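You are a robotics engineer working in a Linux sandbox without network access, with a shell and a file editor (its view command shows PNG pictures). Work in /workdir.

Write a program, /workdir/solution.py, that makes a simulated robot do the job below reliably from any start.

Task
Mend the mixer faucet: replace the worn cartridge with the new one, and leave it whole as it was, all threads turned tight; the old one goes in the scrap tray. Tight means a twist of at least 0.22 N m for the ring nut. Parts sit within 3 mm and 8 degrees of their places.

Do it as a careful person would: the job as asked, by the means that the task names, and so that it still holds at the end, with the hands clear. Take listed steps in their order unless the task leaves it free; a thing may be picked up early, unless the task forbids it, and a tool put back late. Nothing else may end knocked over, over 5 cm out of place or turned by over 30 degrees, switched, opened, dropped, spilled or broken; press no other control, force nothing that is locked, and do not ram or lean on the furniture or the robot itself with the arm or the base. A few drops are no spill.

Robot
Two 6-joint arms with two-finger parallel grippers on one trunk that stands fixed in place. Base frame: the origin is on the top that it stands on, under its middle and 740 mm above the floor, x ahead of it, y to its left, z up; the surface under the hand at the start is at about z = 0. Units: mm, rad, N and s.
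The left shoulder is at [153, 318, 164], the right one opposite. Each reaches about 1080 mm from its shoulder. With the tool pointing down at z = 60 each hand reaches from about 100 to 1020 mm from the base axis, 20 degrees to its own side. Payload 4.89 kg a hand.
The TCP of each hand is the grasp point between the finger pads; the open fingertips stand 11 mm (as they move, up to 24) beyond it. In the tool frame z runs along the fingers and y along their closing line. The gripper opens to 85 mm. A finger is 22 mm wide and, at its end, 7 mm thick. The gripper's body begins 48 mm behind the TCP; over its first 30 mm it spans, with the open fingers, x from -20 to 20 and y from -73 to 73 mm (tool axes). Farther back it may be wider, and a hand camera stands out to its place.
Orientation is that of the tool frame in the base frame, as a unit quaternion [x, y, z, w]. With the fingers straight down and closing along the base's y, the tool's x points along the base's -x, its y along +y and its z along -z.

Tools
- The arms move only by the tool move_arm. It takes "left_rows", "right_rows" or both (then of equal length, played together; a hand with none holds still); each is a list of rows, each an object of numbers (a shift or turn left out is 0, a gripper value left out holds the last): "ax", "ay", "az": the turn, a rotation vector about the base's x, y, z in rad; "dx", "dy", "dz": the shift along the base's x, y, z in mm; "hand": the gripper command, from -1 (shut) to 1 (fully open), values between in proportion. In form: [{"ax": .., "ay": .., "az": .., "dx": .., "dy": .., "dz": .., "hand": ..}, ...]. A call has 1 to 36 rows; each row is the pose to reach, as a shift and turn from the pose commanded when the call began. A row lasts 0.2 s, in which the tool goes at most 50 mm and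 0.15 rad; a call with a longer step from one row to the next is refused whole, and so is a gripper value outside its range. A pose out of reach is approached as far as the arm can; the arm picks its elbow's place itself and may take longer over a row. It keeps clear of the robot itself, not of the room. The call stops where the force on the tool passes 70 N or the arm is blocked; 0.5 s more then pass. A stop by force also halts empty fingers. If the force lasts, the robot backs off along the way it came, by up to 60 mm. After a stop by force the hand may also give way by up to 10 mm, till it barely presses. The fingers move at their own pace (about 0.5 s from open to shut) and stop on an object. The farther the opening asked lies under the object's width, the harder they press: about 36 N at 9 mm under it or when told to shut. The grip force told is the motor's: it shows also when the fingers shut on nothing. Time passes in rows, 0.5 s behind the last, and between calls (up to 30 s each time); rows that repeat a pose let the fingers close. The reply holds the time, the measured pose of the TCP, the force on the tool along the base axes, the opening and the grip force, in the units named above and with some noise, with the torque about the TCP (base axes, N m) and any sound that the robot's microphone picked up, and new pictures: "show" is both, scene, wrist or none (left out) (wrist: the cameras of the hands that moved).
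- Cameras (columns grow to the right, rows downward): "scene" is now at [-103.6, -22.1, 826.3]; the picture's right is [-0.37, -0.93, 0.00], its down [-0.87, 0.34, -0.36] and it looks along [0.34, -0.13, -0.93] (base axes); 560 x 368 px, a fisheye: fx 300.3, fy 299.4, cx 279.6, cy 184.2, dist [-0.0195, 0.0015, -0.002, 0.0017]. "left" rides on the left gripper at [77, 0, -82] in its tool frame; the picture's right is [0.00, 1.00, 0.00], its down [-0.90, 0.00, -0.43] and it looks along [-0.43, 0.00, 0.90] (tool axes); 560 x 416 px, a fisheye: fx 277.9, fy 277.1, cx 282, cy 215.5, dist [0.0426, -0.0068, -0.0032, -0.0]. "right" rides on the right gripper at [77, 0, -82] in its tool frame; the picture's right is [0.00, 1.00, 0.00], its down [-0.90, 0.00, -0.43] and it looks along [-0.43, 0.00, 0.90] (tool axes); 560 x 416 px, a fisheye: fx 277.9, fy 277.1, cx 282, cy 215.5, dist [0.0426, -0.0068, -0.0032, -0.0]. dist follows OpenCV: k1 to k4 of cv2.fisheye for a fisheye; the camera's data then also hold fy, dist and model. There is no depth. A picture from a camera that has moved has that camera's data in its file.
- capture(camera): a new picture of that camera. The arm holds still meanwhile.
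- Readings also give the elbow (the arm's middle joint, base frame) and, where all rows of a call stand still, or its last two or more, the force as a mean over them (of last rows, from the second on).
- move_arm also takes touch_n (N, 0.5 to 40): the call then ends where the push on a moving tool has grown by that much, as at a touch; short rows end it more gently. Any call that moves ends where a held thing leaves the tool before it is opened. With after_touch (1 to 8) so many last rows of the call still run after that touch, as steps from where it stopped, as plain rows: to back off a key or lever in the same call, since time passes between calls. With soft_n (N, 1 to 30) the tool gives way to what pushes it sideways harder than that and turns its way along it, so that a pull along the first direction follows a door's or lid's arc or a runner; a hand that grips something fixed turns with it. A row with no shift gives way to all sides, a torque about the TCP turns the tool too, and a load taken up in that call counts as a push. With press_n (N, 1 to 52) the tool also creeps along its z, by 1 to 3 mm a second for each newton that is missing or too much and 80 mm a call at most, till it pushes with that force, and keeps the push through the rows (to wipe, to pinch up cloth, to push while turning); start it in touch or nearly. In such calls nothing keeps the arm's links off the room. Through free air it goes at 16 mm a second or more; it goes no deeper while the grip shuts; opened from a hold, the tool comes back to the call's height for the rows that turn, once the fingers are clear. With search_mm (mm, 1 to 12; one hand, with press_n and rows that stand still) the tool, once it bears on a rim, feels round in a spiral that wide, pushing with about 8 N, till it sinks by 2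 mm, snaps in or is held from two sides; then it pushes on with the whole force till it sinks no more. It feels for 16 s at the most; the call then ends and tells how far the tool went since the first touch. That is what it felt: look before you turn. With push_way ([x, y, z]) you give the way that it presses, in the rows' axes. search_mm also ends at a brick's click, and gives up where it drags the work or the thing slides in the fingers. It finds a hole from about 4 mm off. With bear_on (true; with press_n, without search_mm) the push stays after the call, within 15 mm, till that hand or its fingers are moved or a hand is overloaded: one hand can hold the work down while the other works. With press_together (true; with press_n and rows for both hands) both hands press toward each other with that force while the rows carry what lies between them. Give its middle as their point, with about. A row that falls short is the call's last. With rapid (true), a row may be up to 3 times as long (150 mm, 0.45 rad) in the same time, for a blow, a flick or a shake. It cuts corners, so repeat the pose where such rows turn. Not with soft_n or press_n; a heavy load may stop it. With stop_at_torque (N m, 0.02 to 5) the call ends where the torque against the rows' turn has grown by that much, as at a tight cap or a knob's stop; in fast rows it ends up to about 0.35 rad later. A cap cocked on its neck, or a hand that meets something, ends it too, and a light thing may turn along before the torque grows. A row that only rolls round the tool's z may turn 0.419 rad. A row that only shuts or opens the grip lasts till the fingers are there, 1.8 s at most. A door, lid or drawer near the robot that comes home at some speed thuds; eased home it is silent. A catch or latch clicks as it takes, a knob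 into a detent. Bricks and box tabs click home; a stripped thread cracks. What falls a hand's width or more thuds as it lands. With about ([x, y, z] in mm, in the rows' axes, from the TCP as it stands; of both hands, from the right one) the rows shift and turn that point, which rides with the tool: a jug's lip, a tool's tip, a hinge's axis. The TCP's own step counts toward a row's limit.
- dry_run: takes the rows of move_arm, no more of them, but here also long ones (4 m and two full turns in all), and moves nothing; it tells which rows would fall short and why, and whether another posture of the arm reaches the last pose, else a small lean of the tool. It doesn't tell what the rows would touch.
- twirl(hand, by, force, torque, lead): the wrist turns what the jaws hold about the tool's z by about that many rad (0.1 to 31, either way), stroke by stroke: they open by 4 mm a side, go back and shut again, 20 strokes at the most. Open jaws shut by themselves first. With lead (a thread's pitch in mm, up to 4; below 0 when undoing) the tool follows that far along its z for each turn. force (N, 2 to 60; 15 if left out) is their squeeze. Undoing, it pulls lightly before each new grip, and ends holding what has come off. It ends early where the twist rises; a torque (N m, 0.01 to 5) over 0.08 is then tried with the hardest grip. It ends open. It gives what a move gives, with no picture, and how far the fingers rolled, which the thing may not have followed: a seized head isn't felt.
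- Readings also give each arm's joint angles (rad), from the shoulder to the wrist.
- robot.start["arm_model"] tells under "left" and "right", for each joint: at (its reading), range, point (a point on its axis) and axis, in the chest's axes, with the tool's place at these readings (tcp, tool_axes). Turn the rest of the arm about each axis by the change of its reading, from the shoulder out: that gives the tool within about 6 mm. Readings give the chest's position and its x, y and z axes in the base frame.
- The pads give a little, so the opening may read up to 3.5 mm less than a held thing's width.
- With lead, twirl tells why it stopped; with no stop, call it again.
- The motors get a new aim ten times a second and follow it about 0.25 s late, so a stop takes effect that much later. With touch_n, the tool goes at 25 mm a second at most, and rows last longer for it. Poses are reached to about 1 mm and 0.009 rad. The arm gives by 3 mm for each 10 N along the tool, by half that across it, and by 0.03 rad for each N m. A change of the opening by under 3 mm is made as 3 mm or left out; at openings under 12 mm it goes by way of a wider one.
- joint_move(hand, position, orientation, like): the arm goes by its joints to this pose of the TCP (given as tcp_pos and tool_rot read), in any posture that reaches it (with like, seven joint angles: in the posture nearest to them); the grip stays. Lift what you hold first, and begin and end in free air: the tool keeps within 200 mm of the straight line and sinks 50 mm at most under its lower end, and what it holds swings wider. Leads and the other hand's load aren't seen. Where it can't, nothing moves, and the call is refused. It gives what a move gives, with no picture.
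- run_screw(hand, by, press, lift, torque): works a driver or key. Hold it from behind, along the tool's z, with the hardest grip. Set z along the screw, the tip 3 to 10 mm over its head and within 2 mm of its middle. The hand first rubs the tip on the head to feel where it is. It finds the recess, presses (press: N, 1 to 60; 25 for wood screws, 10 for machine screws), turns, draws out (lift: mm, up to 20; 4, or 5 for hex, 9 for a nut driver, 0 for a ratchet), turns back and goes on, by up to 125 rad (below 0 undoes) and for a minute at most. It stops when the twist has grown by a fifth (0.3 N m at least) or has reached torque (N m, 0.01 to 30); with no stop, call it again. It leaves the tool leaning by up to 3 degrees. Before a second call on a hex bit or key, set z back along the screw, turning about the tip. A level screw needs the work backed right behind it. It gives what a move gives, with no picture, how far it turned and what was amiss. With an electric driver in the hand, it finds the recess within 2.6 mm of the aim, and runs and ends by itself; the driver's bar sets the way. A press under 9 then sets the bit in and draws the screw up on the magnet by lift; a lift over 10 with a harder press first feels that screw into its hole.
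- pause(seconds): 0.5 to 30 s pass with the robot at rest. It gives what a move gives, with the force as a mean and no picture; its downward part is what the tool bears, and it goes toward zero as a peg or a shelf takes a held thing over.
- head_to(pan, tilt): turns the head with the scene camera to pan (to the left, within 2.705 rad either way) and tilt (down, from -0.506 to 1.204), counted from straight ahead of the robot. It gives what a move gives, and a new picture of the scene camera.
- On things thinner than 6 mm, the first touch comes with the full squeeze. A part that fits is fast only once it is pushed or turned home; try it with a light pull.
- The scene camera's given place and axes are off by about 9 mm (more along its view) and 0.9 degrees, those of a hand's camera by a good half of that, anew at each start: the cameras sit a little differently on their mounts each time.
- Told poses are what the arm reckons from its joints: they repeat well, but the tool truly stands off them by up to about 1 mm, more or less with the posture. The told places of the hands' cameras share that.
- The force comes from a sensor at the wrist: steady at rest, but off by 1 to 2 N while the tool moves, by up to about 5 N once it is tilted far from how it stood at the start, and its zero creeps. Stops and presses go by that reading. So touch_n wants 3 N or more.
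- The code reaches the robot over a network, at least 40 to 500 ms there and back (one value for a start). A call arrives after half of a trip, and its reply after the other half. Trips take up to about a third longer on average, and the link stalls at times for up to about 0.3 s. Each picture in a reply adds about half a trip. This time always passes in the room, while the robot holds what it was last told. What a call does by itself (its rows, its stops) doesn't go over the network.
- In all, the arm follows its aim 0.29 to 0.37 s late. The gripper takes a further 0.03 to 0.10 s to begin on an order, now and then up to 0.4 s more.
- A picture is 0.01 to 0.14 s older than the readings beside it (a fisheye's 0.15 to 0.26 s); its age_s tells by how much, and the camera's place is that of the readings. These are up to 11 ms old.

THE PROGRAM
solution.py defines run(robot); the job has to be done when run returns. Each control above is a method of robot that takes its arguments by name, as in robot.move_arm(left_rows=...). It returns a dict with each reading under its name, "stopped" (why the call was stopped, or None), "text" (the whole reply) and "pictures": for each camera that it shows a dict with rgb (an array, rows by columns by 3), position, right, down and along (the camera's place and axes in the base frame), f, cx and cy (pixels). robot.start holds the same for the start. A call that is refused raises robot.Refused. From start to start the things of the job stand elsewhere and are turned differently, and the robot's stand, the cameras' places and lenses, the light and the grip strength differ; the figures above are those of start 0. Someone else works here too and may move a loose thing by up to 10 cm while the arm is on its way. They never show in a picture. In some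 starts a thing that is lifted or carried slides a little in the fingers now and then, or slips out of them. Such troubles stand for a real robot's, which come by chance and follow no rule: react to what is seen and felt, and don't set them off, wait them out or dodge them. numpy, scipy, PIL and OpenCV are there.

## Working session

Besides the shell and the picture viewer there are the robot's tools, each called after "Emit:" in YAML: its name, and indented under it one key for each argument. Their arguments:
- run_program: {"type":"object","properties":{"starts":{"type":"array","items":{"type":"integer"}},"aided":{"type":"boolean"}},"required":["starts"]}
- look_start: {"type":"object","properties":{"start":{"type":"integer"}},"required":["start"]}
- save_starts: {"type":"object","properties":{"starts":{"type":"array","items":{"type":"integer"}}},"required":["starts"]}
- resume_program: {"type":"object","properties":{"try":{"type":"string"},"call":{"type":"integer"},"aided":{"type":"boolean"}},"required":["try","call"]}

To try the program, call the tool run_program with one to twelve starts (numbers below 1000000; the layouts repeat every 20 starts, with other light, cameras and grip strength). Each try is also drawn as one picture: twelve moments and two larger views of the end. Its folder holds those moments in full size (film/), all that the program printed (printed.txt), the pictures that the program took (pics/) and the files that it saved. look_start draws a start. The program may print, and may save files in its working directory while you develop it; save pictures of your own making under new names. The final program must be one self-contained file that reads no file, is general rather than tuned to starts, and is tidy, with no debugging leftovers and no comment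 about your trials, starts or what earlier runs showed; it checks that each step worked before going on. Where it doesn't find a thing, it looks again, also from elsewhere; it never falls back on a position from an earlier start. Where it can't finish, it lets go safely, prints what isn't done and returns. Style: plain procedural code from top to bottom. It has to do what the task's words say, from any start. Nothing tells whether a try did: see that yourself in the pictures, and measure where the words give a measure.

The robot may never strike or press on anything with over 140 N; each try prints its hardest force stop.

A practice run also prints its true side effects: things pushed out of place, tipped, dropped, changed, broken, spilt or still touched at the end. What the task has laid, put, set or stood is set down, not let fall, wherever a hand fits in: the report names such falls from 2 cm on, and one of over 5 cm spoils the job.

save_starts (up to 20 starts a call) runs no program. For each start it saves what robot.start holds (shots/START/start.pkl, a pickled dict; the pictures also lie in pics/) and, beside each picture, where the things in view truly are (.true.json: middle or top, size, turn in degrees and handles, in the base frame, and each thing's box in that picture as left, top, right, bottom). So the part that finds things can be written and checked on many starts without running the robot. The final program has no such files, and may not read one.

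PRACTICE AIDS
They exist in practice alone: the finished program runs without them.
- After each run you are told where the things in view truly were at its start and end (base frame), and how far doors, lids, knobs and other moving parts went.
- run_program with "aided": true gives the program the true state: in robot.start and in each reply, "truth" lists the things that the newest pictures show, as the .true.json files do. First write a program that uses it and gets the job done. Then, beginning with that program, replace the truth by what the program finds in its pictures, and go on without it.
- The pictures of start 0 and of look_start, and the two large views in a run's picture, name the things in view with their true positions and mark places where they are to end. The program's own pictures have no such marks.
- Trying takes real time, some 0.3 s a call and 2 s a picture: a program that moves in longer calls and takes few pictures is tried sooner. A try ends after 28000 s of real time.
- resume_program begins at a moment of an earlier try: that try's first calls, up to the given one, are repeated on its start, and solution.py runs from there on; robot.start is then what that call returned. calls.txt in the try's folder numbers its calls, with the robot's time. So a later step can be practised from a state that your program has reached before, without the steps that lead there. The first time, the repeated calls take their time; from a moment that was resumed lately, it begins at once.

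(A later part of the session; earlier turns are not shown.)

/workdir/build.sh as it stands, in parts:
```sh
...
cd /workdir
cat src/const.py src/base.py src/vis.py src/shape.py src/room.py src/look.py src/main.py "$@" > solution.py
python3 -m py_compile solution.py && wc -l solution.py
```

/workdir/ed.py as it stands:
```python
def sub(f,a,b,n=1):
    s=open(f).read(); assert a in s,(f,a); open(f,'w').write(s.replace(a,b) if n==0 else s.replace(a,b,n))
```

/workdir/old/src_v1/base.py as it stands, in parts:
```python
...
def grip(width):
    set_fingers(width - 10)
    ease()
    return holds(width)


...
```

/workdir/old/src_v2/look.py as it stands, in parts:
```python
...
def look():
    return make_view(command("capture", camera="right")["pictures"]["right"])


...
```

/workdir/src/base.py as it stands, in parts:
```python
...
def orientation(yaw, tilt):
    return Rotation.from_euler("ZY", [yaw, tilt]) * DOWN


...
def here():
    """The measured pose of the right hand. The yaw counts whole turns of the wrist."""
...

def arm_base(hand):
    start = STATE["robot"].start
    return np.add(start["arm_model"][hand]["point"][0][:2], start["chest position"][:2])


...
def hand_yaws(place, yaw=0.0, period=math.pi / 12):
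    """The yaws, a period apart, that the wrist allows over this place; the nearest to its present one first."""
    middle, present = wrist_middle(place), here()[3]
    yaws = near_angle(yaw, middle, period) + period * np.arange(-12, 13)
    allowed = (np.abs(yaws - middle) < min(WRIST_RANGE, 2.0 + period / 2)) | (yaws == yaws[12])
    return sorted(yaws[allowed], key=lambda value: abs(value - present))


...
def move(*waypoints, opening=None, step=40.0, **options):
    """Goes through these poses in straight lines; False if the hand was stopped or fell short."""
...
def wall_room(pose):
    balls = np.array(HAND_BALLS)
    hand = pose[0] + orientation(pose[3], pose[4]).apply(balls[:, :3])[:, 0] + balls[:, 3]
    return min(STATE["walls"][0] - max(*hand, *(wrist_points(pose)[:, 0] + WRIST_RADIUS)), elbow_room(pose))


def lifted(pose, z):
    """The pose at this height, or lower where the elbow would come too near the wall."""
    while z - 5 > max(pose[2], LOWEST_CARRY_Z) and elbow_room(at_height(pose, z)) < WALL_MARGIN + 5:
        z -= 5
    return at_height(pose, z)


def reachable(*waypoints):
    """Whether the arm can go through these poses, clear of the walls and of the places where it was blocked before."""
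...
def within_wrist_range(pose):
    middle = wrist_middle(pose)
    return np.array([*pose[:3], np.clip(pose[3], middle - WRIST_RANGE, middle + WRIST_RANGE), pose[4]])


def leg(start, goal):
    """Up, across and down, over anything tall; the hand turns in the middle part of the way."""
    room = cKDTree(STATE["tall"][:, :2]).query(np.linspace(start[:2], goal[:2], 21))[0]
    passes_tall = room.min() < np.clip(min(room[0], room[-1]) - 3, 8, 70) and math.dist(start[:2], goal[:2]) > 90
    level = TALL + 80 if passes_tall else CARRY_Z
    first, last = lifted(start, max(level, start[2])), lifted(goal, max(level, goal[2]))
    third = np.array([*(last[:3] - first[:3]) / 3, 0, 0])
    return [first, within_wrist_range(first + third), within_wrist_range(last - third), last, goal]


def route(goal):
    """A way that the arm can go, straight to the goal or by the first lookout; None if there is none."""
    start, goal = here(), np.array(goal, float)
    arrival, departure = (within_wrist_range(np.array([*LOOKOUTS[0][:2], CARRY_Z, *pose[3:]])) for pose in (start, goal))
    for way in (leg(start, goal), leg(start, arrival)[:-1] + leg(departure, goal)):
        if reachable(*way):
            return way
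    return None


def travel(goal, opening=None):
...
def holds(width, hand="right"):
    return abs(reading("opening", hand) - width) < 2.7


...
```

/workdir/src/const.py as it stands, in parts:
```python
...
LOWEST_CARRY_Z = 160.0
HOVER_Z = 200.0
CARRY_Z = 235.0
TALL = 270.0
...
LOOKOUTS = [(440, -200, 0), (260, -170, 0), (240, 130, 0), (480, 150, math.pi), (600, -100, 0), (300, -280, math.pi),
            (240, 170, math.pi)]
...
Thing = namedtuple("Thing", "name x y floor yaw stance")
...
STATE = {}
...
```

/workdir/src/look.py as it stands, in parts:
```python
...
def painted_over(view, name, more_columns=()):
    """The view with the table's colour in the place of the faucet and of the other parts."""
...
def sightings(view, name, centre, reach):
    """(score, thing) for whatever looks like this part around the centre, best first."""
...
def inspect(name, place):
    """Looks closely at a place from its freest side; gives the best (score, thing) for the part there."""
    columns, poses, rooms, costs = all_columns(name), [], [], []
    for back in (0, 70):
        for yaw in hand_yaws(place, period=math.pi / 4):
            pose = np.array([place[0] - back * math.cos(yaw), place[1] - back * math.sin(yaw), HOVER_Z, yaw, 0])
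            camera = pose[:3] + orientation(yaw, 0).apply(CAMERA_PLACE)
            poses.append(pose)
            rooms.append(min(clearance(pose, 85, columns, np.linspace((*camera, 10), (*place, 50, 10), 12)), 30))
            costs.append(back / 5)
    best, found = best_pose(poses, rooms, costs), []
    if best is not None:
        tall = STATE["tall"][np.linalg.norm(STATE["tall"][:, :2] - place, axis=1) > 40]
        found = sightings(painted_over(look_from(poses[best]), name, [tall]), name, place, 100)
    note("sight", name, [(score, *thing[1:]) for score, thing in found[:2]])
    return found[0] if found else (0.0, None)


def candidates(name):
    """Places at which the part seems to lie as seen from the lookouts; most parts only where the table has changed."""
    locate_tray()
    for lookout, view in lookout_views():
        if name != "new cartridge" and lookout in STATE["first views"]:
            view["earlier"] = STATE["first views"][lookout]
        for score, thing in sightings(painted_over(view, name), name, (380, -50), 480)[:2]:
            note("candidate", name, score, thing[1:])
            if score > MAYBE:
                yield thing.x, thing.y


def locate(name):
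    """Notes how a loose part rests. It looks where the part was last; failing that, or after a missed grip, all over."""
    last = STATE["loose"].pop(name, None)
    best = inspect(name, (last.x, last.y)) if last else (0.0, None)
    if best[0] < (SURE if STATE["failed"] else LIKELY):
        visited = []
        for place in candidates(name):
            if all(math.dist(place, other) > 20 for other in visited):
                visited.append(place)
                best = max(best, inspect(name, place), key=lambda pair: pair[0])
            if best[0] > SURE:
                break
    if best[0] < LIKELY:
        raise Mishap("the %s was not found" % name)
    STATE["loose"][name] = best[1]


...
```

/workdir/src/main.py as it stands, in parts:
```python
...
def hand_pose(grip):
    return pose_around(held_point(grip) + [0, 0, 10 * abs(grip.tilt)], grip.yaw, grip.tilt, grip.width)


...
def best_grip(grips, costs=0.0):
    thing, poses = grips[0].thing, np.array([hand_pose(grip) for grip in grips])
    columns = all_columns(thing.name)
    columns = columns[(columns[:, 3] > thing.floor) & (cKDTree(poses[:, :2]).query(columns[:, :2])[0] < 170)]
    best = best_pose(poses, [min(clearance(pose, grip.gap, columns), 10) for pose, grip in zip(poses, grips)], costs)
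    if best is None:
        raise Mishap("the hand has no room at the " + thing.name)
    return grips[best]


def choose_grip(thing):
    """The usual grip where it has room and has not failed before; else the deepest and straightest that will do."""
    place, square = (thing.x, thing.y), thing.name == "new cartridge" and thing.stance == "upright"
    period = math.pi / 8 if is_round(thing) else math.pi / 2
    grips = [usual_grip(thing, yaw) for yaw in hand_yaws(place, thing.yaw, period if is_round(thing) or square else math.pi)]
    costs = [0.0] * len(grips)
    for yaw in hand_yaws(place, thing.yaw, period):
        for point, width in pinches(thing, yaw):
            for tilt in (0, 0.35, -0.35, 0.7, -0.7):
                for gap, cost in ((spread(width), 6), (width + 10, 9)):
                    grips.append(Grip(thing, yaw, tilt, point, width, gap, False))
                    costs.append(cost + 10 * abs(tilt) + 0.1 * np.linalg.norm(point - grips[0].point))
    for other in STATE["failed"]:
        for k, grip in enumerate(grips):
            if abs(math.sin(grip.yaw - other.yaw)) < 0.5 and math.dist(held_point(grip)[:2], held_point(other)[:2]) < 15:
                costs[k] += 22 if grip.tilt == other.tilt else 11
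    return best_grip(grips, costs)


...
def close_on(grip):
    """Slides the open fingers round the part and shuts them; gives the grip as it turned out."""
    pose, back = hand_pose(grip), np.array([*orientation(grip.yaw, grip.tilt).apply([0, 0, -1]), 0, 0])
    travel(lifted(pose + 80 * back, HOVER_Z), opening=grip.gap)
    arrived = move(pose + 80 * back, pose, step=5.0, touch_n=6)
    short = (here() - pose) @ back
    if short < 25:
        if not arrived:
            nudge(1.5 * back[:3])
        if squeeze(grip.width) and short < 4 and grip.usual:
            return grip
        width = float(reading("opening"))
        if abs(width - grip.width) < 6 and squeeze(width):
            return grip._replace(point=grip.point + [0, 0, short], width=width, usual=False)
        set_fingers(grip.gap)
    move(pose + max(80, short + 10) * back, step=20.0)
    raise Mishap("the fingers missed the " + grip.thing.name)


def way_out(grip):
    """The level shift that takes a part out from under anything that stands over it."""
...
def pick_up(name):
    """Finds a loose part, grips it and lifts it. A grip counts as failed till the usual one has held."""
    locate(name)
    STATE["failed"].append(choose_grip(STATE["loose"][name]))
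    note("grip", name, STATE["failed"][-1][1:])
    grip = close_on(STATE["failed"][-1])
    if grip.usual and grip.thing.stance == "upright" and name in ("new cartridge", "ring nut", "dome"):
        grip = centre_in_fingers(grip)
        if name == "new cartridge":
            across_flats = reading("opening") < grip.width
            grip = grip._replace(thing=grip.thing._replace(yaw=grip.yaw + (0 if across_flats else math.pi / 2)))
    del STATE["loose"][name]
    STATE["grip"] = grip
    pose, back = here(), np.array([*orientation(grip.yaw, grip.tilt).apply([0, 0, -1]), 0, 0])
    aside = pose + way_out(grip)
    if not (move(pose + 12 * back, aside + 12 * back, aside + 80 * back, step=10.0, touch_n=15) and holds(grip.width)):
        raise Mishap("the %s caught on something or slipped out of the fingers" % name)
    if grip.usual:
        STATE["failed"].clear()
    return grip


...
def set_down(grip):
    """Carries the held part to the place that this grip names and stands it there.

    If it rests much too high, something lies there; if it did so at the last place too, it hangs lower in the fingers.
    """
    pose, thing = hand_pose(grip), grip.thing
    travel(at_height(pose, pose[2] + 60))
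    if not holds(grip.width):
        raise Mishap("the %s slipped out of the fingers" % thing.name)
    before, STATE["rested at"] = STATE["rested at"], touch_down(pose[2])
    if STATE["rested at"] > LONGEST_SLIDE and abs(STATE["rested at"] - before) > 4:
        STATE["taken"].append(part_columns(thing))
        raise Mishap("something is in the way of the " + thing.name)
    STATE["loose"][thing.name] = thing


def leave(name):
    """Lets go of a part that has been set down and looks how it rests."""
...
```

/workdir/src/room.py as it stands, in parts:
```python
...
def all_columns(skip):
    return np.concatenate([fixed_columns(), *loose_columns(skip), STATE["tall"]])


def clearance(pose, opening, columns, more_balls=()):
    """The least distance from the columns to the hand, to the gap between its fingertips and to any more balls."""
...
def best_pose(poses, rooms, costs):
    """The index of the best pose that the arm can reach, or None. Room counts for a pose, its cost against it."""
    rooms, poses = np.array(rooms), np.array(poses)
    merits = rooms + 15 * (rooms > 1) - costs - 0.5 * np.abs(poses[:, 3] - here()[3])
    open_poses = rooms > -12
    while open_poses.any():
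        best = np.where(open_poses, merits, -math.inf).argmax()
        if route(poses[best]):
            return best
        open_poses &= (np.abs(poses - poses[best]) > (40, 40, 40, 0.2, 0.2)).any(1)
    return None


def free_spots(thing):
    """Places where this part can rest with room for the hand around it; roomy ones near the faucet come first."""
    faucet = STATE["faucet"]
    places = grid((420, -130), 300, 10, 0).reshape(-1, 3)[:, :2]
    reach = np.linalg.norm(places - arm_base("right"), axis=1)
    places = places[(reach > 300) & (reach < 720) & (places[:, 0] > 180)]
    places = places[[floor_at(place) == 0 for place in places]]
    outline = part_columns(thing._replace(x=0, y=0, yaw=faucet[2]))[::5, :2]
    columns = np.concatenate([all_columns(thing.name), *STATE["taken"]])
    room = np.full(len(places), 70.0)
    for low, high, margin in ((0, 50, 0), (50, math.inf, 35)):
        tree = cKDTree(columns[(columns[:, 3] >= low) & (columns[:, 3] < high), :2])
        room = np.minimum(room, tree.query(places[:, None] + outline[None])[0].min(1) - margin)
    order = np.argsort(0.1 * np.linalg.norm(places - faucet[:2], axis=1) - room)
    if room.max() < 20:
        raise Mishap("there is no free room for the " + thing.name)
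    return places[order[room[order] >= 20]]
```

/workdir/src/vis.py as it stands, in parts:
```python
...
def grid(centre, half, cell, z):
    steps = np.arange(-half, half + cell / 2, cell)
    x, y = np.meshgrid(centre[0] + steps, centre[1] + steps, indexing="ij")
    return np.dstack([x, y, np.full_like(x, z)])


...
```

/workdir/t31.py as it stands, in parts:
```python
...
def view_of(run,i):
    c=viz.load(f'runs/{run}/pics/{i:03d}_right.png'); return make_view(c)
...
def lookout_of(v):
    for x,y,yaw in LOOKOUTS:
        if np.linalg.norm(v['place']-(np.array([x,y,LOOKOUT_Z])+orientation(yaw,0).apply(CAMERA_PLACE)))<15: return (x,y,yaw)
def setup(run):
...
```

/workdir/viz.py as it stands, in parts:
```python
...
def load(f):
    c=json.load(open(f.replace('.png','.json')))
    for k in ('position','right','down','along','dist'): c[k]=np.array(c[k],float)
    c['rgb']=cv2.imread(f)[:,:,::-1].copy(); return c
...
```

View /workdir/tmp/m.png

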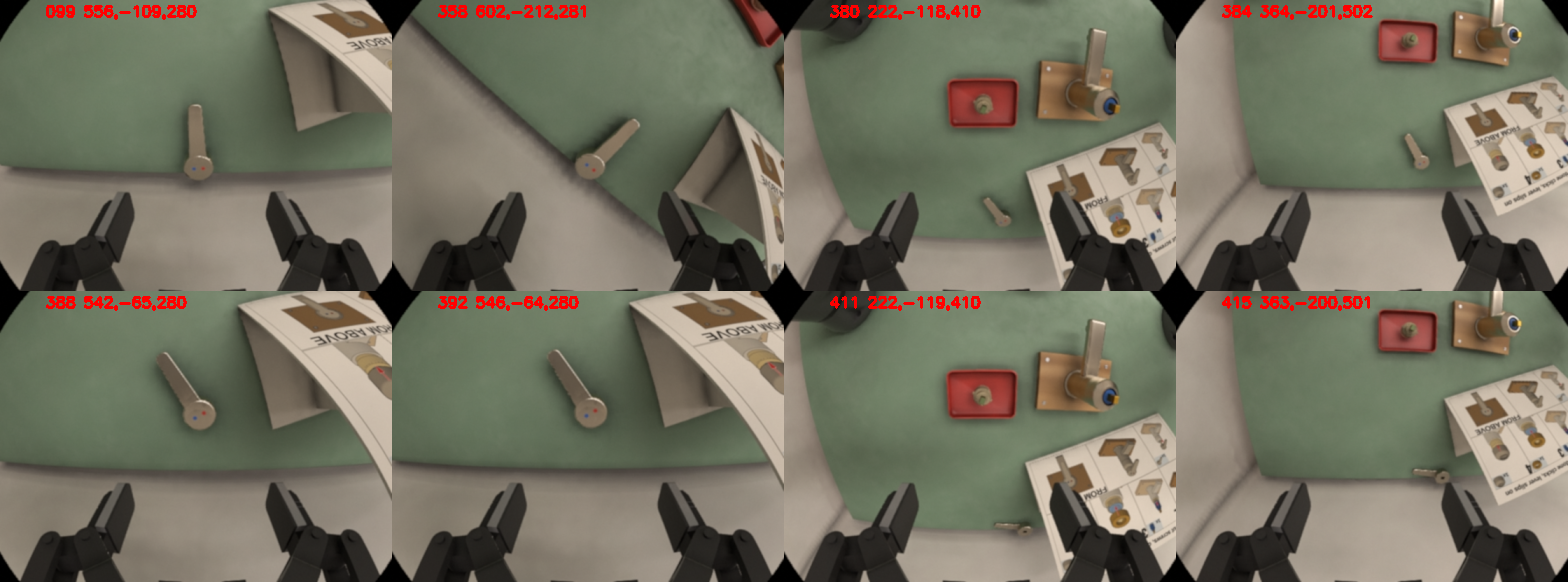

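```bash
cd /workdir && python3 - <<'E'
import json,glob
for n in range(20):
    T={}
    for f in glob.glob(f'shots/{n}/pics/*.true.json'):
        d=json.load(open(f)); L=d if isinstance(d,list) else d.get('things',d)
        for o in L: T[o['name']]=o
    print(n,[(k,{a:b for a,b in o.items() if a not in('name','box')}) for k,o in T.items() if not any(w in k for w in('faucet','cartridge','nut','tray'))])
E
```

```text
0 [('scrap', {'top': [300.0, -20.0, 4.0], 'size': [134.0, 94.0], 'yaw': -90.0}), ('leaflet', {'centre': [556.0, 459.0, 133.0], 'size': [420.0, 193.0, 265.0], 'yaw': -99.0, 'tilt': 0, 'foot_top_z': [0.0, 265.0]})]
1 [('scrap', {'top': [400.0, -70.0, 4.0], 'size': [134.0, 94.0], 'yaw': -90.0}), ('leaflet', {'centre': [662.0, 187.0, 133.0], 'size': [420.0, 193.0, 265.0], 'yaw': -97.0, 'tilt': 0, 'foot_top_z': [0.0, 265.0]})]
2 [('scrap', {'top': [300.0, -120.0, 4.0], 'size': [134.0, 94.0], 'yaw': -90.0}), ('leaflet', {'centre': [487.0, 216.0, 133.0], 'size': [420.0, 193.0, 265.0], 'yaw': -70.0, 'tilt': 0, 'foot_top_z': [0.0, 265.0]})]
3 [('scrap', {'top': [226.0, 47.0, 4.0], 'size': [134.0, 94.0], 'yaw': -97.0}), ('leaflet', {'centre': [656.0, 310.0, 133.0], 'size': [420.0, 193.0, 265.0], 'yaw': -86.0, 'tilt': 0, 'foot_top_z': [0.0, 265.0]})]
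4 [('scrap', {'top': [400.0, -70.0, 4.0], 'size': [134.0, 94.0], 'yaw': -90.0}), ('leaflet', {'centre': [677.0, 332.0, 133.0], 'size': [420.0, 193.0, 265.0], 'yaw': -93.0, 'tilt': 0, 'foot_top_z': [0.0, 265.0]})]
5 [('scrap', {'top': [400.0, -170.0, 4.0], 'size': [134.0, 94.0], 'yaw': -90.0}), ('leaflet', {'centre': [604.0, 166.0, 133.0], 'size': [420.0, 193.0, 265.0], 'yaw': -79.0, 'tilt': 0, 'foot_top_z': [0.0, 265.0]})]
6 [('scrap', {'top': [370.0, -124.0, 4.0], 'size': [134.0, 94.0], 'yaw': -102.0}), ('leaflet', {'centre': [581.0, 314.0, 133.0], 'size': [420.0, 193.0, 265.0], 'yaw': -95.0, 'tilt': 0, 'foot_top_z': [0.0, 265.0]})]
7 [('scrap', {'top': [278.0, -90.0, 4.0], 'size': [134.0, 94.0], 'yaw': 45.0}), ('leaflet', {'centre': [537.0, 353.0, 133.0], 'size': [420.0, 193.0, 265.0], 'yaw': -97.0, 'tilt': 0, 'foot_top_z': [0.0, 265.0]})]
8 [('scrap', {'top': [300.0, -70.0, 4.0], 'size': [134.0, 94.0], 'yaw': -90.0}), ('leaflet', {'centre': [549.0, 424.0, 133.0], 'size': [420.0, 193.0, 265.0], 'yaw': -99.0, 'tilt': 0, 'foot_top_z': [0.0, 265.0]})]
9 [('scrap', {'top': [331.0, -161.0, 4.0], 'size': [134.0, 94.0], 'yaw': 64.0}), ('leaflet', {'centre': [602.0, 161.0, 133.0], 'size': [420.0, 193.0, 265.0], 'yaw': -89.0, 'tilt': 0, 'foot_top_z': [0.0, 265.0]})]
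10 [('scrap', {'top': [228.0, 28.0, 4.0], 'size': [134.0, 94.0], 'yaw': -179.0}), ('leaflet', {'centre': [543.0, 437.0, 133.0], 'size': [420.0, 193.0, 265.0], 'yaw': -71.0, 'tilt': 0, 'foot_top_z': [0.0, 265.0]})]
11 [('scrap', {'top': [400.0, -170.0, 4.0], 'size': [134.0, 94.0], 'yaw': -90.0}), ('leaflet', {'centre': [638.0, 85.0, 133.0], 'size': [420.0, 193.0, 265.0], 'yaw': -96.0, 'tilt': 0, 'foot_top_z': [0.0, 265.0]})]
12 [('scrap', {'top': [400.0, -70.0, 4.0], 'size': [134.0, 94.0], 'yaw': -90.0}), ('leaflet', {'centre': [610.0, 324.0, 133.0], 'size': [420.0, 193.0, 265.0], 'yaw': -95.0, 'tilt': 0, 'foot_top_z': [0.0, 265.0]})]
13 [('scrap', {'top': [250.0, -170.0, 4.0], 'size': [134.0, 94.0], 'yaw': -90.0}), ('leaflet', {'centre': [422.0, 207.0, 133.0], 'size': [420.0, 193.0, 265.0], 'yaw': -94.0, 'tilt': 0, 'foot_top_z': [0.0, 265.0]})]
14 [('scrap', {'top': [314.0, -26.0, 4.0], 'size': [134.0, 94.0], 'yaw': 13.0}), ('leaflet', {'centre': [597.0, 272.0, 133.0], 'size': [420.0, 193.0, 265.0], 'yaw': -102.0, 'tilt': 0, 'foot_top_z': [0.0, 265.0]})]
15 [('scrap', {'top': [223.0, -18.0, 4.0], 'size': [134.0, 94.0], 'yaw': -140.0}), ('leaflet', {'centre': [664.0, 213.0, 133.0], 'size': [420.0, 193.0, 265.0], 'yaw': -82.0, 'tilt': 0, 'foot_top_z': [0.0, 265.0]})]
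16 [('scrap', {'top': [400.0, -120.0, 4.0], 'size': [134.0, 94.0], 'yaw': -90.0}), ('leaflet', {'centre': [646.0, 293.0, 133.0], 'size': [420.0, 193.0, 265.0], 'yaw': -103.0, 'tilt': 0, 'foot_top_z': [0.0, 265.0]})]
17 [('scrap', {'top': [177.0, -11.0, 4.0], 'size': [134.0, 94.0], 'yaw': -85.0}), ('leaflet', {'centre': [461.0, 480.0, 133.0], 'size': [420.0, 193.0, 265.0], 'yaw': -99.0, 'tilt': 0, 'foot_top_z': [0.0, 265.0]})]
18 [('scrap', {'top': [350.0, -220.0, 4.0], 'size': [134.0, 94.0], 'yaw': -90.0}), ('leaflet', {'centre': [571.0, 81.0, 133.0], 'size': [420.0, 193.0, 265.0], 'yaw': -75.0, 'tilt': 0, 'foot_top_z': [0.0, 265.0]})]
19 [('scrap', {'top': [300.0, -120.0, 4.0], 'size': [134.0, 94.0], 'yaw': -90.0}), ('leaflet', {'centre': [534.0, 354.0, 133.0], 'size': [420.0, 193.0, 265.0], 'yaw': -82.0, 'tilt': 0, 'foot_top_z': [0.0, 265.0]})]
```

```bash
cd /workdir && python3 - <<'E'
from ed import sub
sub('src/base.py','''def leg(start, goal):
    """Up, across and down, over anything tall; the hand turns in the middle part of the way."""
    room = cKDTree(STATE["tall"][:, :2]).query(np.linspace(start[:2], goal[:2], 21))[0]
    passes_tall = room.min() < np.clip(min(room[0], room[-1]) - 3, 8, 70) and math.dist(start[:2], goal[:2]) > 90
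    level = TALL + 80 if passes_tall else CARRY_Z
''','''def room_from_tall(places):
    return cKDTree(STATE["tall"][:, :2]).query(places)[0]


def passes_tall(places, goal, margin=70):
    """Whether the straight way from each place to the goal leads close by something tall, and closer than its ends lie."""
    room = room_from_tall(np.linspace(places, goal, 21))
    close = room.min(0) < np.clip(np.minimum(room[0], room[-1]) - 3, 8, margin)
    return close & (np.linalg.norm(places - goal, axis=-1) > 90)


def leg(start, goal):
    """Up, across and down, over anything tall; the hand turns in the middle part of the way."""
    level = TALL + 80 if passes_tall(start[:2], goal[:2]) else CARRY_Z
''')
sub('src/base.py','''def route(goal):
    """A way that the arm can go, straight to the goal or by the first lookout; None if there is none."""
    start, goal = here(), np.array(goal, float)
    arrival, departure = (within_wrist_range(np.array([*LOOKOUTS[0][:2], CARRY_Z, *pose[3:]])) for pose in (start, goal))
    for way in (leg(start, goal), leg(start, arrival)[:-1] + leg(departure, goal)):
        if reachable(*way):
            return way
    return None
''','''def way_by(corner, start, goal):
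    """Two legs; the hand turns at the corner between them."""
    arrival, departure = (within_wrist_range(np.array([*corner, CARRY_Z, *pose[3:]])) for pose in (start, goal))
    return leg(start, arrival)[:-1] + leg(departure, goal)


def corners_round_tall(start, goal):
    """Places in the open by which the way keeps clear of tall things; the shortest way first."""
    corners = grid((start + goal) / 2, 240, 30, 0).reshape(-1, 3)[:, :2]
    corners = corners[(room_from_tall(corners) > 120) & ~passes_tall(corners, start) & ~passes_tall(corners, goal)]
    return sorted(corners, key=lambda corner: math.dist(start, corner) + math.dist(corner, goal))


def route(goal):
    """A way that the arm can go, straight or by a corner; None if there is none.

    A part is carried round tall things rather than high over them.
    """
    start, goal = here(), np.array(goal, float)
    ways = [leg(start, goal), way_by(LOOKOUTS[0][:2], start, goal)]
    if STATE["grip"] and goal[2] < TALL and passes_tall(start[:2], goal[:2]):
        ways = [way_by(corner, start, goal) for corner in corners_round_tall(start[:2], goal[:2])[:1]] + ways
    return next((way for way in ways if reachable(*way)), None)
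''')
sub('src/room.py','''    """Places where this part can rest with room for the hand around it; roomy ones near the faucet come first."""''',
'''    """Places where this part can rest with room for the hand; roomy ones with a short, open way to the faucet first."""''')
sub('src/room.py','''    order = np.argsort(0.1 * np.linalg.norm(places - faucet[:2], axis=1) - room)
''','''    order = np.argsort(0.1 * np.linalg.norm(places - faucet[:2], axis=1) + 30 * passes_tall(places, faucet[:2], 90) - room)
''')
sub('src/main.py','''    STATE["loose"][thing.name] = thing

''','''    STATE["loose"][thing.name] = thing
    STATE["failed"].clear()

''')
sub('src/main.py','''    for other in STATE["failed"]:
''','''    for other in [grip for k, grip in enumerate(STATE["failed"]) if k or not grip.usual]:
''')
sub('src/main.py','''"""The usual grip where it has room and has not failed before; else the deepest and straightest that will do."""''','''"""The usual grip where it has room and has not failed twice; else the deepest and straightest that will do."""''')
sub('src/main.py','''A grip counts as failed till the usual one has held."""''','''A grip counts as failed till a usual one holds or the part is set down."""''')
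E
python3 t30.py
```

```text
0 ['[500 120] wall 225', '[450  10] wall 275', '[570  20] wall 155']
1 ['[ 250 -110] wall 580', '[250 -10] wall 580', '[ 540 -180] wall 290']
2 ['[ 520 -190] wall 210', '[ 340 -290] wall 390', '[ 460 -300] wall 270']
3 ['[ 400 -100] wall 425', '[530 -20] wall 295', '[ 510 -140] wall 315']
4 ['[ 250 -110] wall 575', '[550   0] wall 275', '[ 550 -120] wall 275']
5 ['[210 170] wall 615', '[ 550 -180] wall 275', '[ 520 -300] wall 305']
6 ['[600 -60] wall 230', '[ 510 -170] wall 320', '[250 -60] wall 580']
7 ['[500  20] wall 230', '[ 460 -100] wall 270', '[ 380 -200] wall 350']
8 ['[500  90] wall 230', '[450 -20] wall 280', '[ 450 -140] wall 280']
9 ['[ 190 -140] wall 640', '[ 480 -200] wall 350', '[ 420 -310] wall 410']
10 ['[470  10] wall 310', '[560  90] wall 220', '[460 130] wall 320']
11 ['[210 170] wall 615', '[ 370 -340] wall 455', '[ 520 -300] wall 305']
12 ['[ 250 -100] wall 575', '[550 -30] wall 275', '[220   0] wall 605']
13 ['[240 170] wall 440', '[ 400 -140] wall 280', '[ 520 -130] wall 160']
14 ['[ 390 -160] wall 385', '[ 510 -150] wall 265', '[ 190 -140] wall 585']
15 ['[ 480 -140] wall 345', '[200 170] wall 625', '[ 600 -130] wall 225']
16 ['[ 250 -170] wall 580', '[550 -30] wall 280', '[ 550 -150] wall 280']
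17 ['[450 140] wall 225', '[330  10] wall 345', '[450  20] wall 225']
18 ['[320 160] wall 455', '[ 500 -270] wall 275', '[ 200 -150] wall 575']
19 ['[500  10] wall 225', '[ 450 -100] wall 275', '[ 440 -220] wall 285']
```

View /workdir/tmp/maps.png

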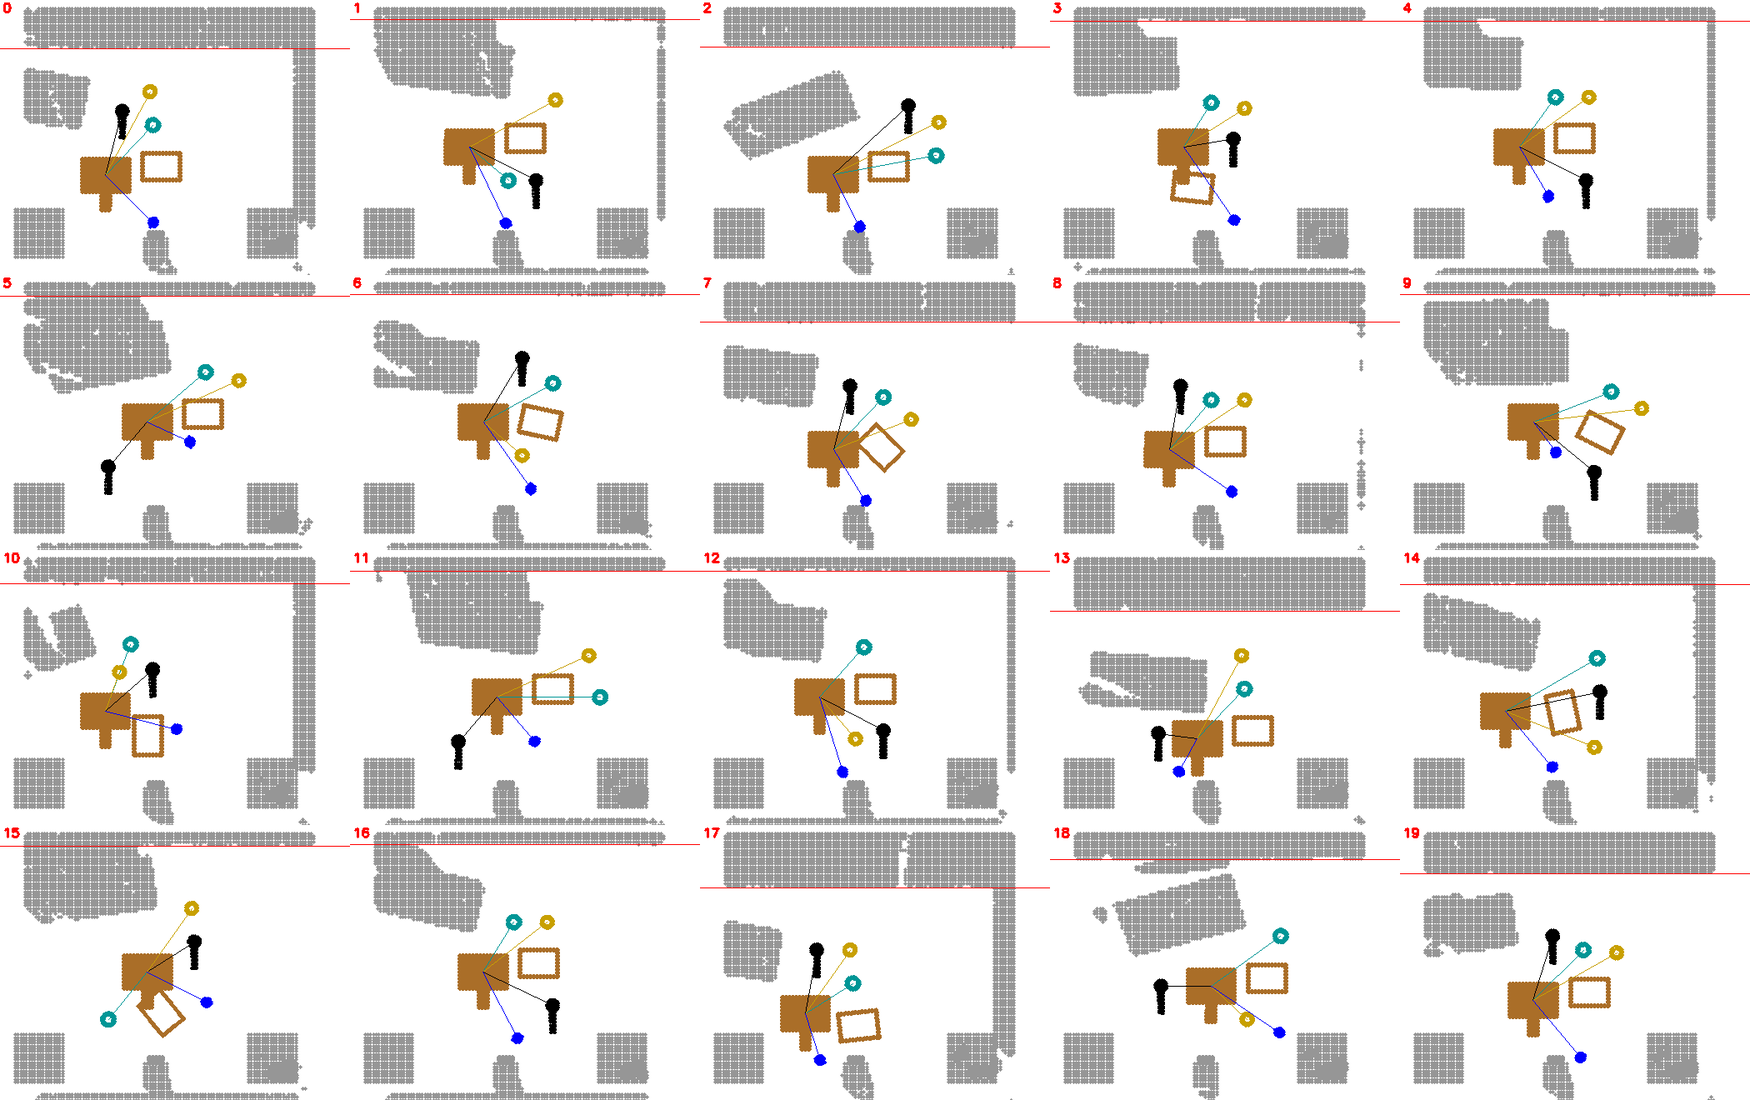

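```bash
cd /workdir && python3 - <<'E'
from ed import sub
sub('src/base.py','''def arm_base(hand):''','''def backed_off(pose, distance):
    """The pose drawn back along the fingers."""
    return pose - np.array([*orientation(pose[3], pose[4]).apply([0, 0, distance]), 0, 0])


def arm_base(hand):''')
sub('src/room.py','''        if route(poses[best]):
''','''        if route(poses[best]) and (poses[best, 4] == 0 or route(backed_off(poses[best], APPROACH))):
''')
sub('src/const.py','''HOVER_Z = 200.0
''','''APPROACH = 80.0
HOVER_Z = 200.0
''')
sub('src/main.py','''    columns = columns[(columns[:, 3] > thing.floor) & (cKDTree(poses[:, :2]).query(columns[:, :2])[0] < 170)]
    best = best_pose(poses, [min(clearance(pose, grip.gap, columns), 10) for pose, grip in zip(poses, grips)], costs)
''','''    columns = columns[(columns[:, 3] > thing.floor) & (cKDTree(poses[:, :2]).query(columns[:, :2])[0] < 220)]
    tall = columns[columns[:, 3] > APPROACH]
    rooms = [min(clearance(pose, grip.gap, columns), clearance(backed_off(pose, APPROACH), grip.gap, tall), 10)
             for pose, grip in zip(poses, grips)]
    best = best_pose(poses, rooms, costs)
''')
sub('src/main.py','''    travel(lifted(pose + 80 * back, HOVER_Z), opening=grip.gap)
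    arrived = move(pose + 80 * back, pose, step=5.0, touch_n=6)
''','''    travel(lifted(pose + APPROACH * back, HOVER_Z), opening=grip.gap)
    arrived = move(pose + APPROACH * back, pose, step=5.0, touch_n=6)
''')
sub('src/main.py','''    move(pose + max(80, short + 10) * back, step=20.0)''','''    move(pose + max(APPROACH, short + 10) * back, step=20.0)''')
sub('src/main.py','''    pose, back = here(), np.array([*orientation(grip.yaw, grip.tilt).apply([0, 0, -1]), 0, 0])
    aside = pose + way_out(grip)
    if not (move(pose + 12 * back, aside + 12 * back, aside + 80 * back, step=10.0, touch_n=15) and holds(grip.width)):
''','''    aside = here() + way_out(grip)
    way = backed_off(here(), 12), backed_off(aside, 12), backed_off(aside, APPROACH)
    if not (move(*way, step=10.0, touch_n=15) and holds(grip.width)):
''')
sub('src/look.py','''    for back in (0, 70):
        for yaw in hand_yaws(place, period=math.pi / 4):
            pose = np.array([place[0] - back * math.cos(yaw), place[1] - back * math.sin(yaw), HOVER_Z, yaw, 0])
''','''    for back, z in ((0, HOVER_Z), (70, HOVER_Z), (140, TALL + 60)):
        for yaw in hand_yaws(place, period=math.pi / 4):
            pose = np.array([place[0] - back * math.cos(yaw), place[1] - back * math.sin(yaw), z, yaw, 0])
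''')
sub('src/look.py','''    """Places at which the part seems to lie as seen from the lookouts; most parts only where the table has changed."""''','''    """(score, thing) wherever the part seems to lie from the lookouts; most parts only where the table has changed."""''')
sub('src/look.py','''                yield thing.x, thing.y
''','''                yield score, thing
''')
sub('src/look.py','''    """Notes how a loose part rests. It looks where the part was last; failing that, or after a missed grip, all over."""
''','''    """Notes how a loose part rests. It looks where the part was last; failing that, or after a missed grip, all over.

    What is seen only from afar counts for less than a close look.
    """
''')
sub('src/look.py','''        for place in candidates(name):
            if all(''','''        for score, thing in candidates(name):
            place, best = (thing.x, thing.y), max(best, (0.6 * score, thing), key=lambda pair: pair[0])
            if all(''')
E
cat > t32.py <<'E'
"""offline: inspect pose and grip for parts by the wall (no dry_run)"""
from t31 import *
import t31,time
G=t31.__dict__
run='031_start602'; I=setup(run)
G['command']=lambda name,**a: {'text':''}
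STATE['loose']['worn cartridge']=Thing('worn cartridge',300,-119,4.0,0,'upright')
v=view_of(run,441); v['earlier']=STATE['first views'][lookout_of(v)]
s,th=sightings(painted_over(v,'lever'),'lever',(380,-50),480)[0]; print(s,th,STATE['walls'])
class Seen(Exception): pass
def lf(pose): raise Seen(np.round(pose,2))
G['look_from']=lf
def show(g):
    p=hand_pose(g); cols=all_columns(g.thing.name); cols=cols[cols[:,3]>g.thing.floor]
    return 'pose %s yaw %.0f tilt %.2f pt %s w %.1f gap %.1f usual %s room %.1f wall %.1f'%(p[:3].round(),math.degrees(g.yaw),g.tilt,np.round(g.point),g.width,g.gap,g.usual,clearance(p,g.gap,cols),wall_room(p))
W=STATE['walls'][0]
for t in [th,th._replace(y=-200),th._replace(y=-200,stance='upright'),th._replace(y=-200,yaw=th.yaw+0.3,x=705),Thing('lever',W-23,-200,0.,0.,'upright'),Thing('lever',W-98,-200,0.,math.pi,'upright'),Thing('lever',W-13,-200,0.,math.pi/2,'left side'),
          Thing('dome',W-27,-200,0.,0.,'upright'),Thing('dome',W-27,-200,0.,math.pi/2,'lying'),Thing('dome',W-20,-200,0.,0,'lying'),Thing('ring nut',W-24,-200,0.,0.,'inverted'),Thing('ring nut',W-9,-200,0.,0.,'lying'),Thing('new cartridge',W-18,-200,0.,math.pi/2,'lying'),Thing('new cartridge',W-38,-200,0.,0,'lying')]:
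    print(t.name,round(t.x),round(t.y),round(t.yaw,2),t.stance,end=' | ')
    try: print('NO LOOK',inspect(t.name,(t.x,t.y)),end='')
    except Seen as e: print('look',e,end='')
    t0=time.time()
    try: print('\n     ',show(choose_grip(t)),'%.1fs'%(time.time()-t0))
    except Mishap as e: print('\n     ',e,'%.1fs'%(time.time()-t0))
E
python3 t32.py
```

```text
0.7567940083258394 Thing(name='lever', x=np.float64(710.5), y=np.float64(15.5), floor=0.0, yaw=np.float64(1.4540765716752369), stance='inverted') (np.float64(730.0), np.float64(-690.0))
lever 710 16 1.45 inverted | look [611.51 -83.49 330.     0.79   0.  ]
      the hand has no room at the lever 0.1s
lever 710 -200 1.45 inverted | look [ 640.5 -200.   200.     0.     0. ]
      pose [ 707. -200.   36.] yaw -7 tilt -0.35 pt [ 0.  0. 21.] w 46.0 gap 68.0 usual False room 14.4 wall 15.6 0.1s
lever 710 -200 1.45 upright | look [ 640.5 -200.   200.     0.     0. ]
      the hand has no room at the lever 0.1s
lever 705 -200 1.75 inverted | look [ 635. -200.  200.    0.    0.]
      pose [ 701. -201.   36.] yaw 11 tilt -0.35 pt [ 0.  0. 21.] w 46.0 gap 68.0 usual False room 17.7 wall 18.5 0.1s
lever 707 -200 0.0 upright | look [ 637. -200.  200.    0.    0.]
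      pose [ 703. -200.   29.] yaw 0 tilt -0.35 pt [ 0.  0. 14.] w 45.9 gap 67.9 usual False room 22.0 wall 19.3 0.1s
lever 632 -200 3.14 upright | look [ 632. -200.  200.    0.    0.]
      pose [ 632. -200.   24.] yaw 0 tilt 0.00 pt [ 0.  0. 12.] w 45.5 gap 67.5 usual True room 58.0 wall 40.0 0.1s
lever 717 -200 1.57 left side | look [ 647. -200.  200.    0.    0.]
      pose [ 701. -200.   29.] yaw 0 tilt -0.35 pt [-0. 12. 14.] w 45.9 gap 67.9 usual False room 24.0 wall 21.3 0.5s
dome 703 -200 0.0 upright | look [ 633. -200.  200.    0.    0.]
      pose [ 699. -200.   27.] yaw 0 tilt -0.35 pt [ 0.  0. 14.] w 53.9 gap 75.9 usual False room 26.3 wall 22.8 0.3s
dome 703 -200 1.57 lying | look [ 633. -200.  200.    0.    0.]
      pose [ 687. -200.   46.] yaw 0 tilt -0.35 pt [-0. 12. 30.] w 38.0 gap 60.0 usual False room 37.7 wall 35.7 0.2s
dome 710 -200 0 lying | look [ 640. -200.  200.    0.    0.]
      pose [ 706. -200.   27.] yaw 0 tilt -0.35 pt [ 0.  0. 14.] w 53.9 gap 75.9 usual False room 19.3 wall 15.8 0.2s
ring nut 706 -200 0.0 inverted | look [ 636. -200.  200.    0.    0.]
      pose [ 702. -200.   28.] yaw 0 tilt -0.35 pt [ 0.  0. 14.] w 47.9 gap 69.9 usual False room 23.0 wall 20.2 0.3s
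ring nut 721 -200 0.0 lying | look [ 651. -200.  200.    0.    0.]
      pose [ 708. -200.   30.] yaw 0 tilt -0.70 pt [-6.  0. 14.] w 47.9 gap 69.9 usual False room 14.9 wall 40.9 0.4s
new cartridge 712 -200 1.57 lying | look [ 642. -200.  200.    0.    0.]
      pose [ 710. -200.   23.] yaw 0 tilt -0.35 pt [-0. -0. 14.] w 72.0 gap 80.0 usual False room 16.5 wall 12.2 0.2s
new cartridge 692 -200 0 lying | look [ 622. -200.  200.    0.    0.]
      pose [ 705. -200.   30.] yaw 0 tilt -0.35 pt [18.  0. 14.] w 34.9 gap 56.9 usual False room 18.5 wall 16.8 0.1s
```

```bash
cd /workdir && cat > t33.py <<'E'
import re,glob,math
for f in sorted(glob.glob('runs/0[12]*/log.txt')):
    L=open(f).read().split('\n')
    for i,l in enumerate(L):
        if l.startswith('## MISHAP') and ('lost what' in l or 'slipped' in l):
            prev=next(x for x in L[i-1::-1] if ' t=' in x)
            p=[float(v) for v in re.search(r't=[\d.]+ \[([^\]]+)\]',prev).group(1).split(',')]
            s=next((x for x in L[i:] if re.match(r'## sight .*\[\[0\.[6-9]',x)),None)
            if s:
                m=re.match(r'## sight (.*?) \[\[([\d.]+) ([-\d.]+) ([-\d.]+) [-\d.]+ [-\d.]+ ([a-z ]+)\]',s)
                q=(float(m.group(3)),float(m.group(4)))
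                print(f[5:17],m.group(1),[round(v) for v in p],'->',[round(v) for v in q],m.group(5),round(math.dist(p[:2],q)))
E
python3 t33.py | sort -k2,2 | head -70
```

```text
017_start0/l dome [269, 178, 233] -> [450, 0] upright 254
017_start18/ dome [320, -21, 234] -> [361, -390] upright 371
024_start100 dome [426, 73, 234] -> [403, 67] lying 24
024_start100 dome [448, 22, 216] -> [640, -74] upright 214
027_start307 dome [461, -90, 219] -> [442, -24] upright 68
018_start1/l lever [260, -130, 114] -> [582, -115] upright 322
018_start10/ lever [471, 0, 124] -> [526, -84] inverted 101
020_start10/ lever [321, 180, 236] -> [193, 230] upright 137
023_start57/ lever [450, 141, 76] -> [461, 139] upright 12
023_start57/ lever [505, 200, 66] -> [497, 204] upright 9
024_start110 lever [470, 10, 106] -> [534, 57] inverted 79
024_start110 lever [471, 10, 85] -> [506, 9] upright 35
017_start17/ new cartridge [220, 180, 233] -> [320, -100] upright 297
018_start2/l new cartridge [174, 22, 235] -> [164, 0] upright 24
022_start42/ new cartridge [591, -245, 78] -> [586, -208] lying 37
022_start43/ new cartridge [411, -262, 118] -> [332, -271] upright 79
022_start43/ new cartridge [412, -261, 59] -> [447, -262] lying 35
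023_start50/ new cartridge [197, 117, 103] -> [196, 149] lying 32
023_start55/ new cartridge [311, -148, 235] -> [440, -163] lying 130
023_start55/ new cartridge [386, -196, 235] -> [383, -120] lying 76
023_start55/ new cartridge [452, -179, 104] -> [451, -175] lying 4
023_start55/ new cartridge [464, -190, 111] -> [424, -197] lying 41
024_start100 new cartridge [531, 59, 235] -> [570, 39] upright 43
027_start307 new cartridge [109, -42, 94] -> [82, -34] upright 28
017_start17/ ring nut [460, 30, 120] -> [462, 29] upright 2
017_start18/ ring nut [319, -20, 141] -> [192, -141] upright 175
018_start17/ ring nut [221, 180, 162] -> [462, 29] upright 284
018_start17/ ring nut [460, 28, 120] -> [466, 26] upright 5
018_start4/l ring nut [540, -121, 194] -> [558, -74] upright 49
018_start6/l ring nut [640, -140, 156] -> [650, -172] inverted 34
022_start43/ ring nut [509, -139, 79] -> [492, -158] inverted 25
023_start42/ ring nut [84, -81, 40] -> [74, -70] inverted 15
024_start102 ring nut [347, -339, 103] -> [346, -339] upright 1
028_start413 ring nut [220, 29, 235] -> [522, -240] upright 404
019_start40/ worn cartridge [270, 180, 171] -> [312, -80] lying 264
022_start50/ worn cartridge [320, 180, 176] -> [224, 27] upright 181
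028_start410 worn cartridge [320, 180, 177] -> [226, 28] upright 178
```

```bash
cd /workdir && python3 - <<'E'
from ed import sub
sub('src/room.py','''    order = np.argsort(0.1 * np.linalg.norm(places - faucet[:2], axis=1) + 30 * passes_tall(places, faucet[:2], 90) - room)
''','''    way = 0.1 * np.linalg.norm(places - faucet[:2], axis=1) + 30 * passes_tall(places, faucet[:2], 90)
    order = np.argsort(way + 0.15 * np.maximum(places[:, 0] - STATE["walls"][0] + 320, 0) - room)
''')
sub('src/room.py','''    """Places where this part can rest with room for the hand; roomy ones with a short, open way to the faucet first."""''',
'''    """Places where this part can rest; the first are roomy, far from the wall and a short, open way from the faucet."""''')
E
python3 t30.py >/dev/null
```

```text
(no output)
```

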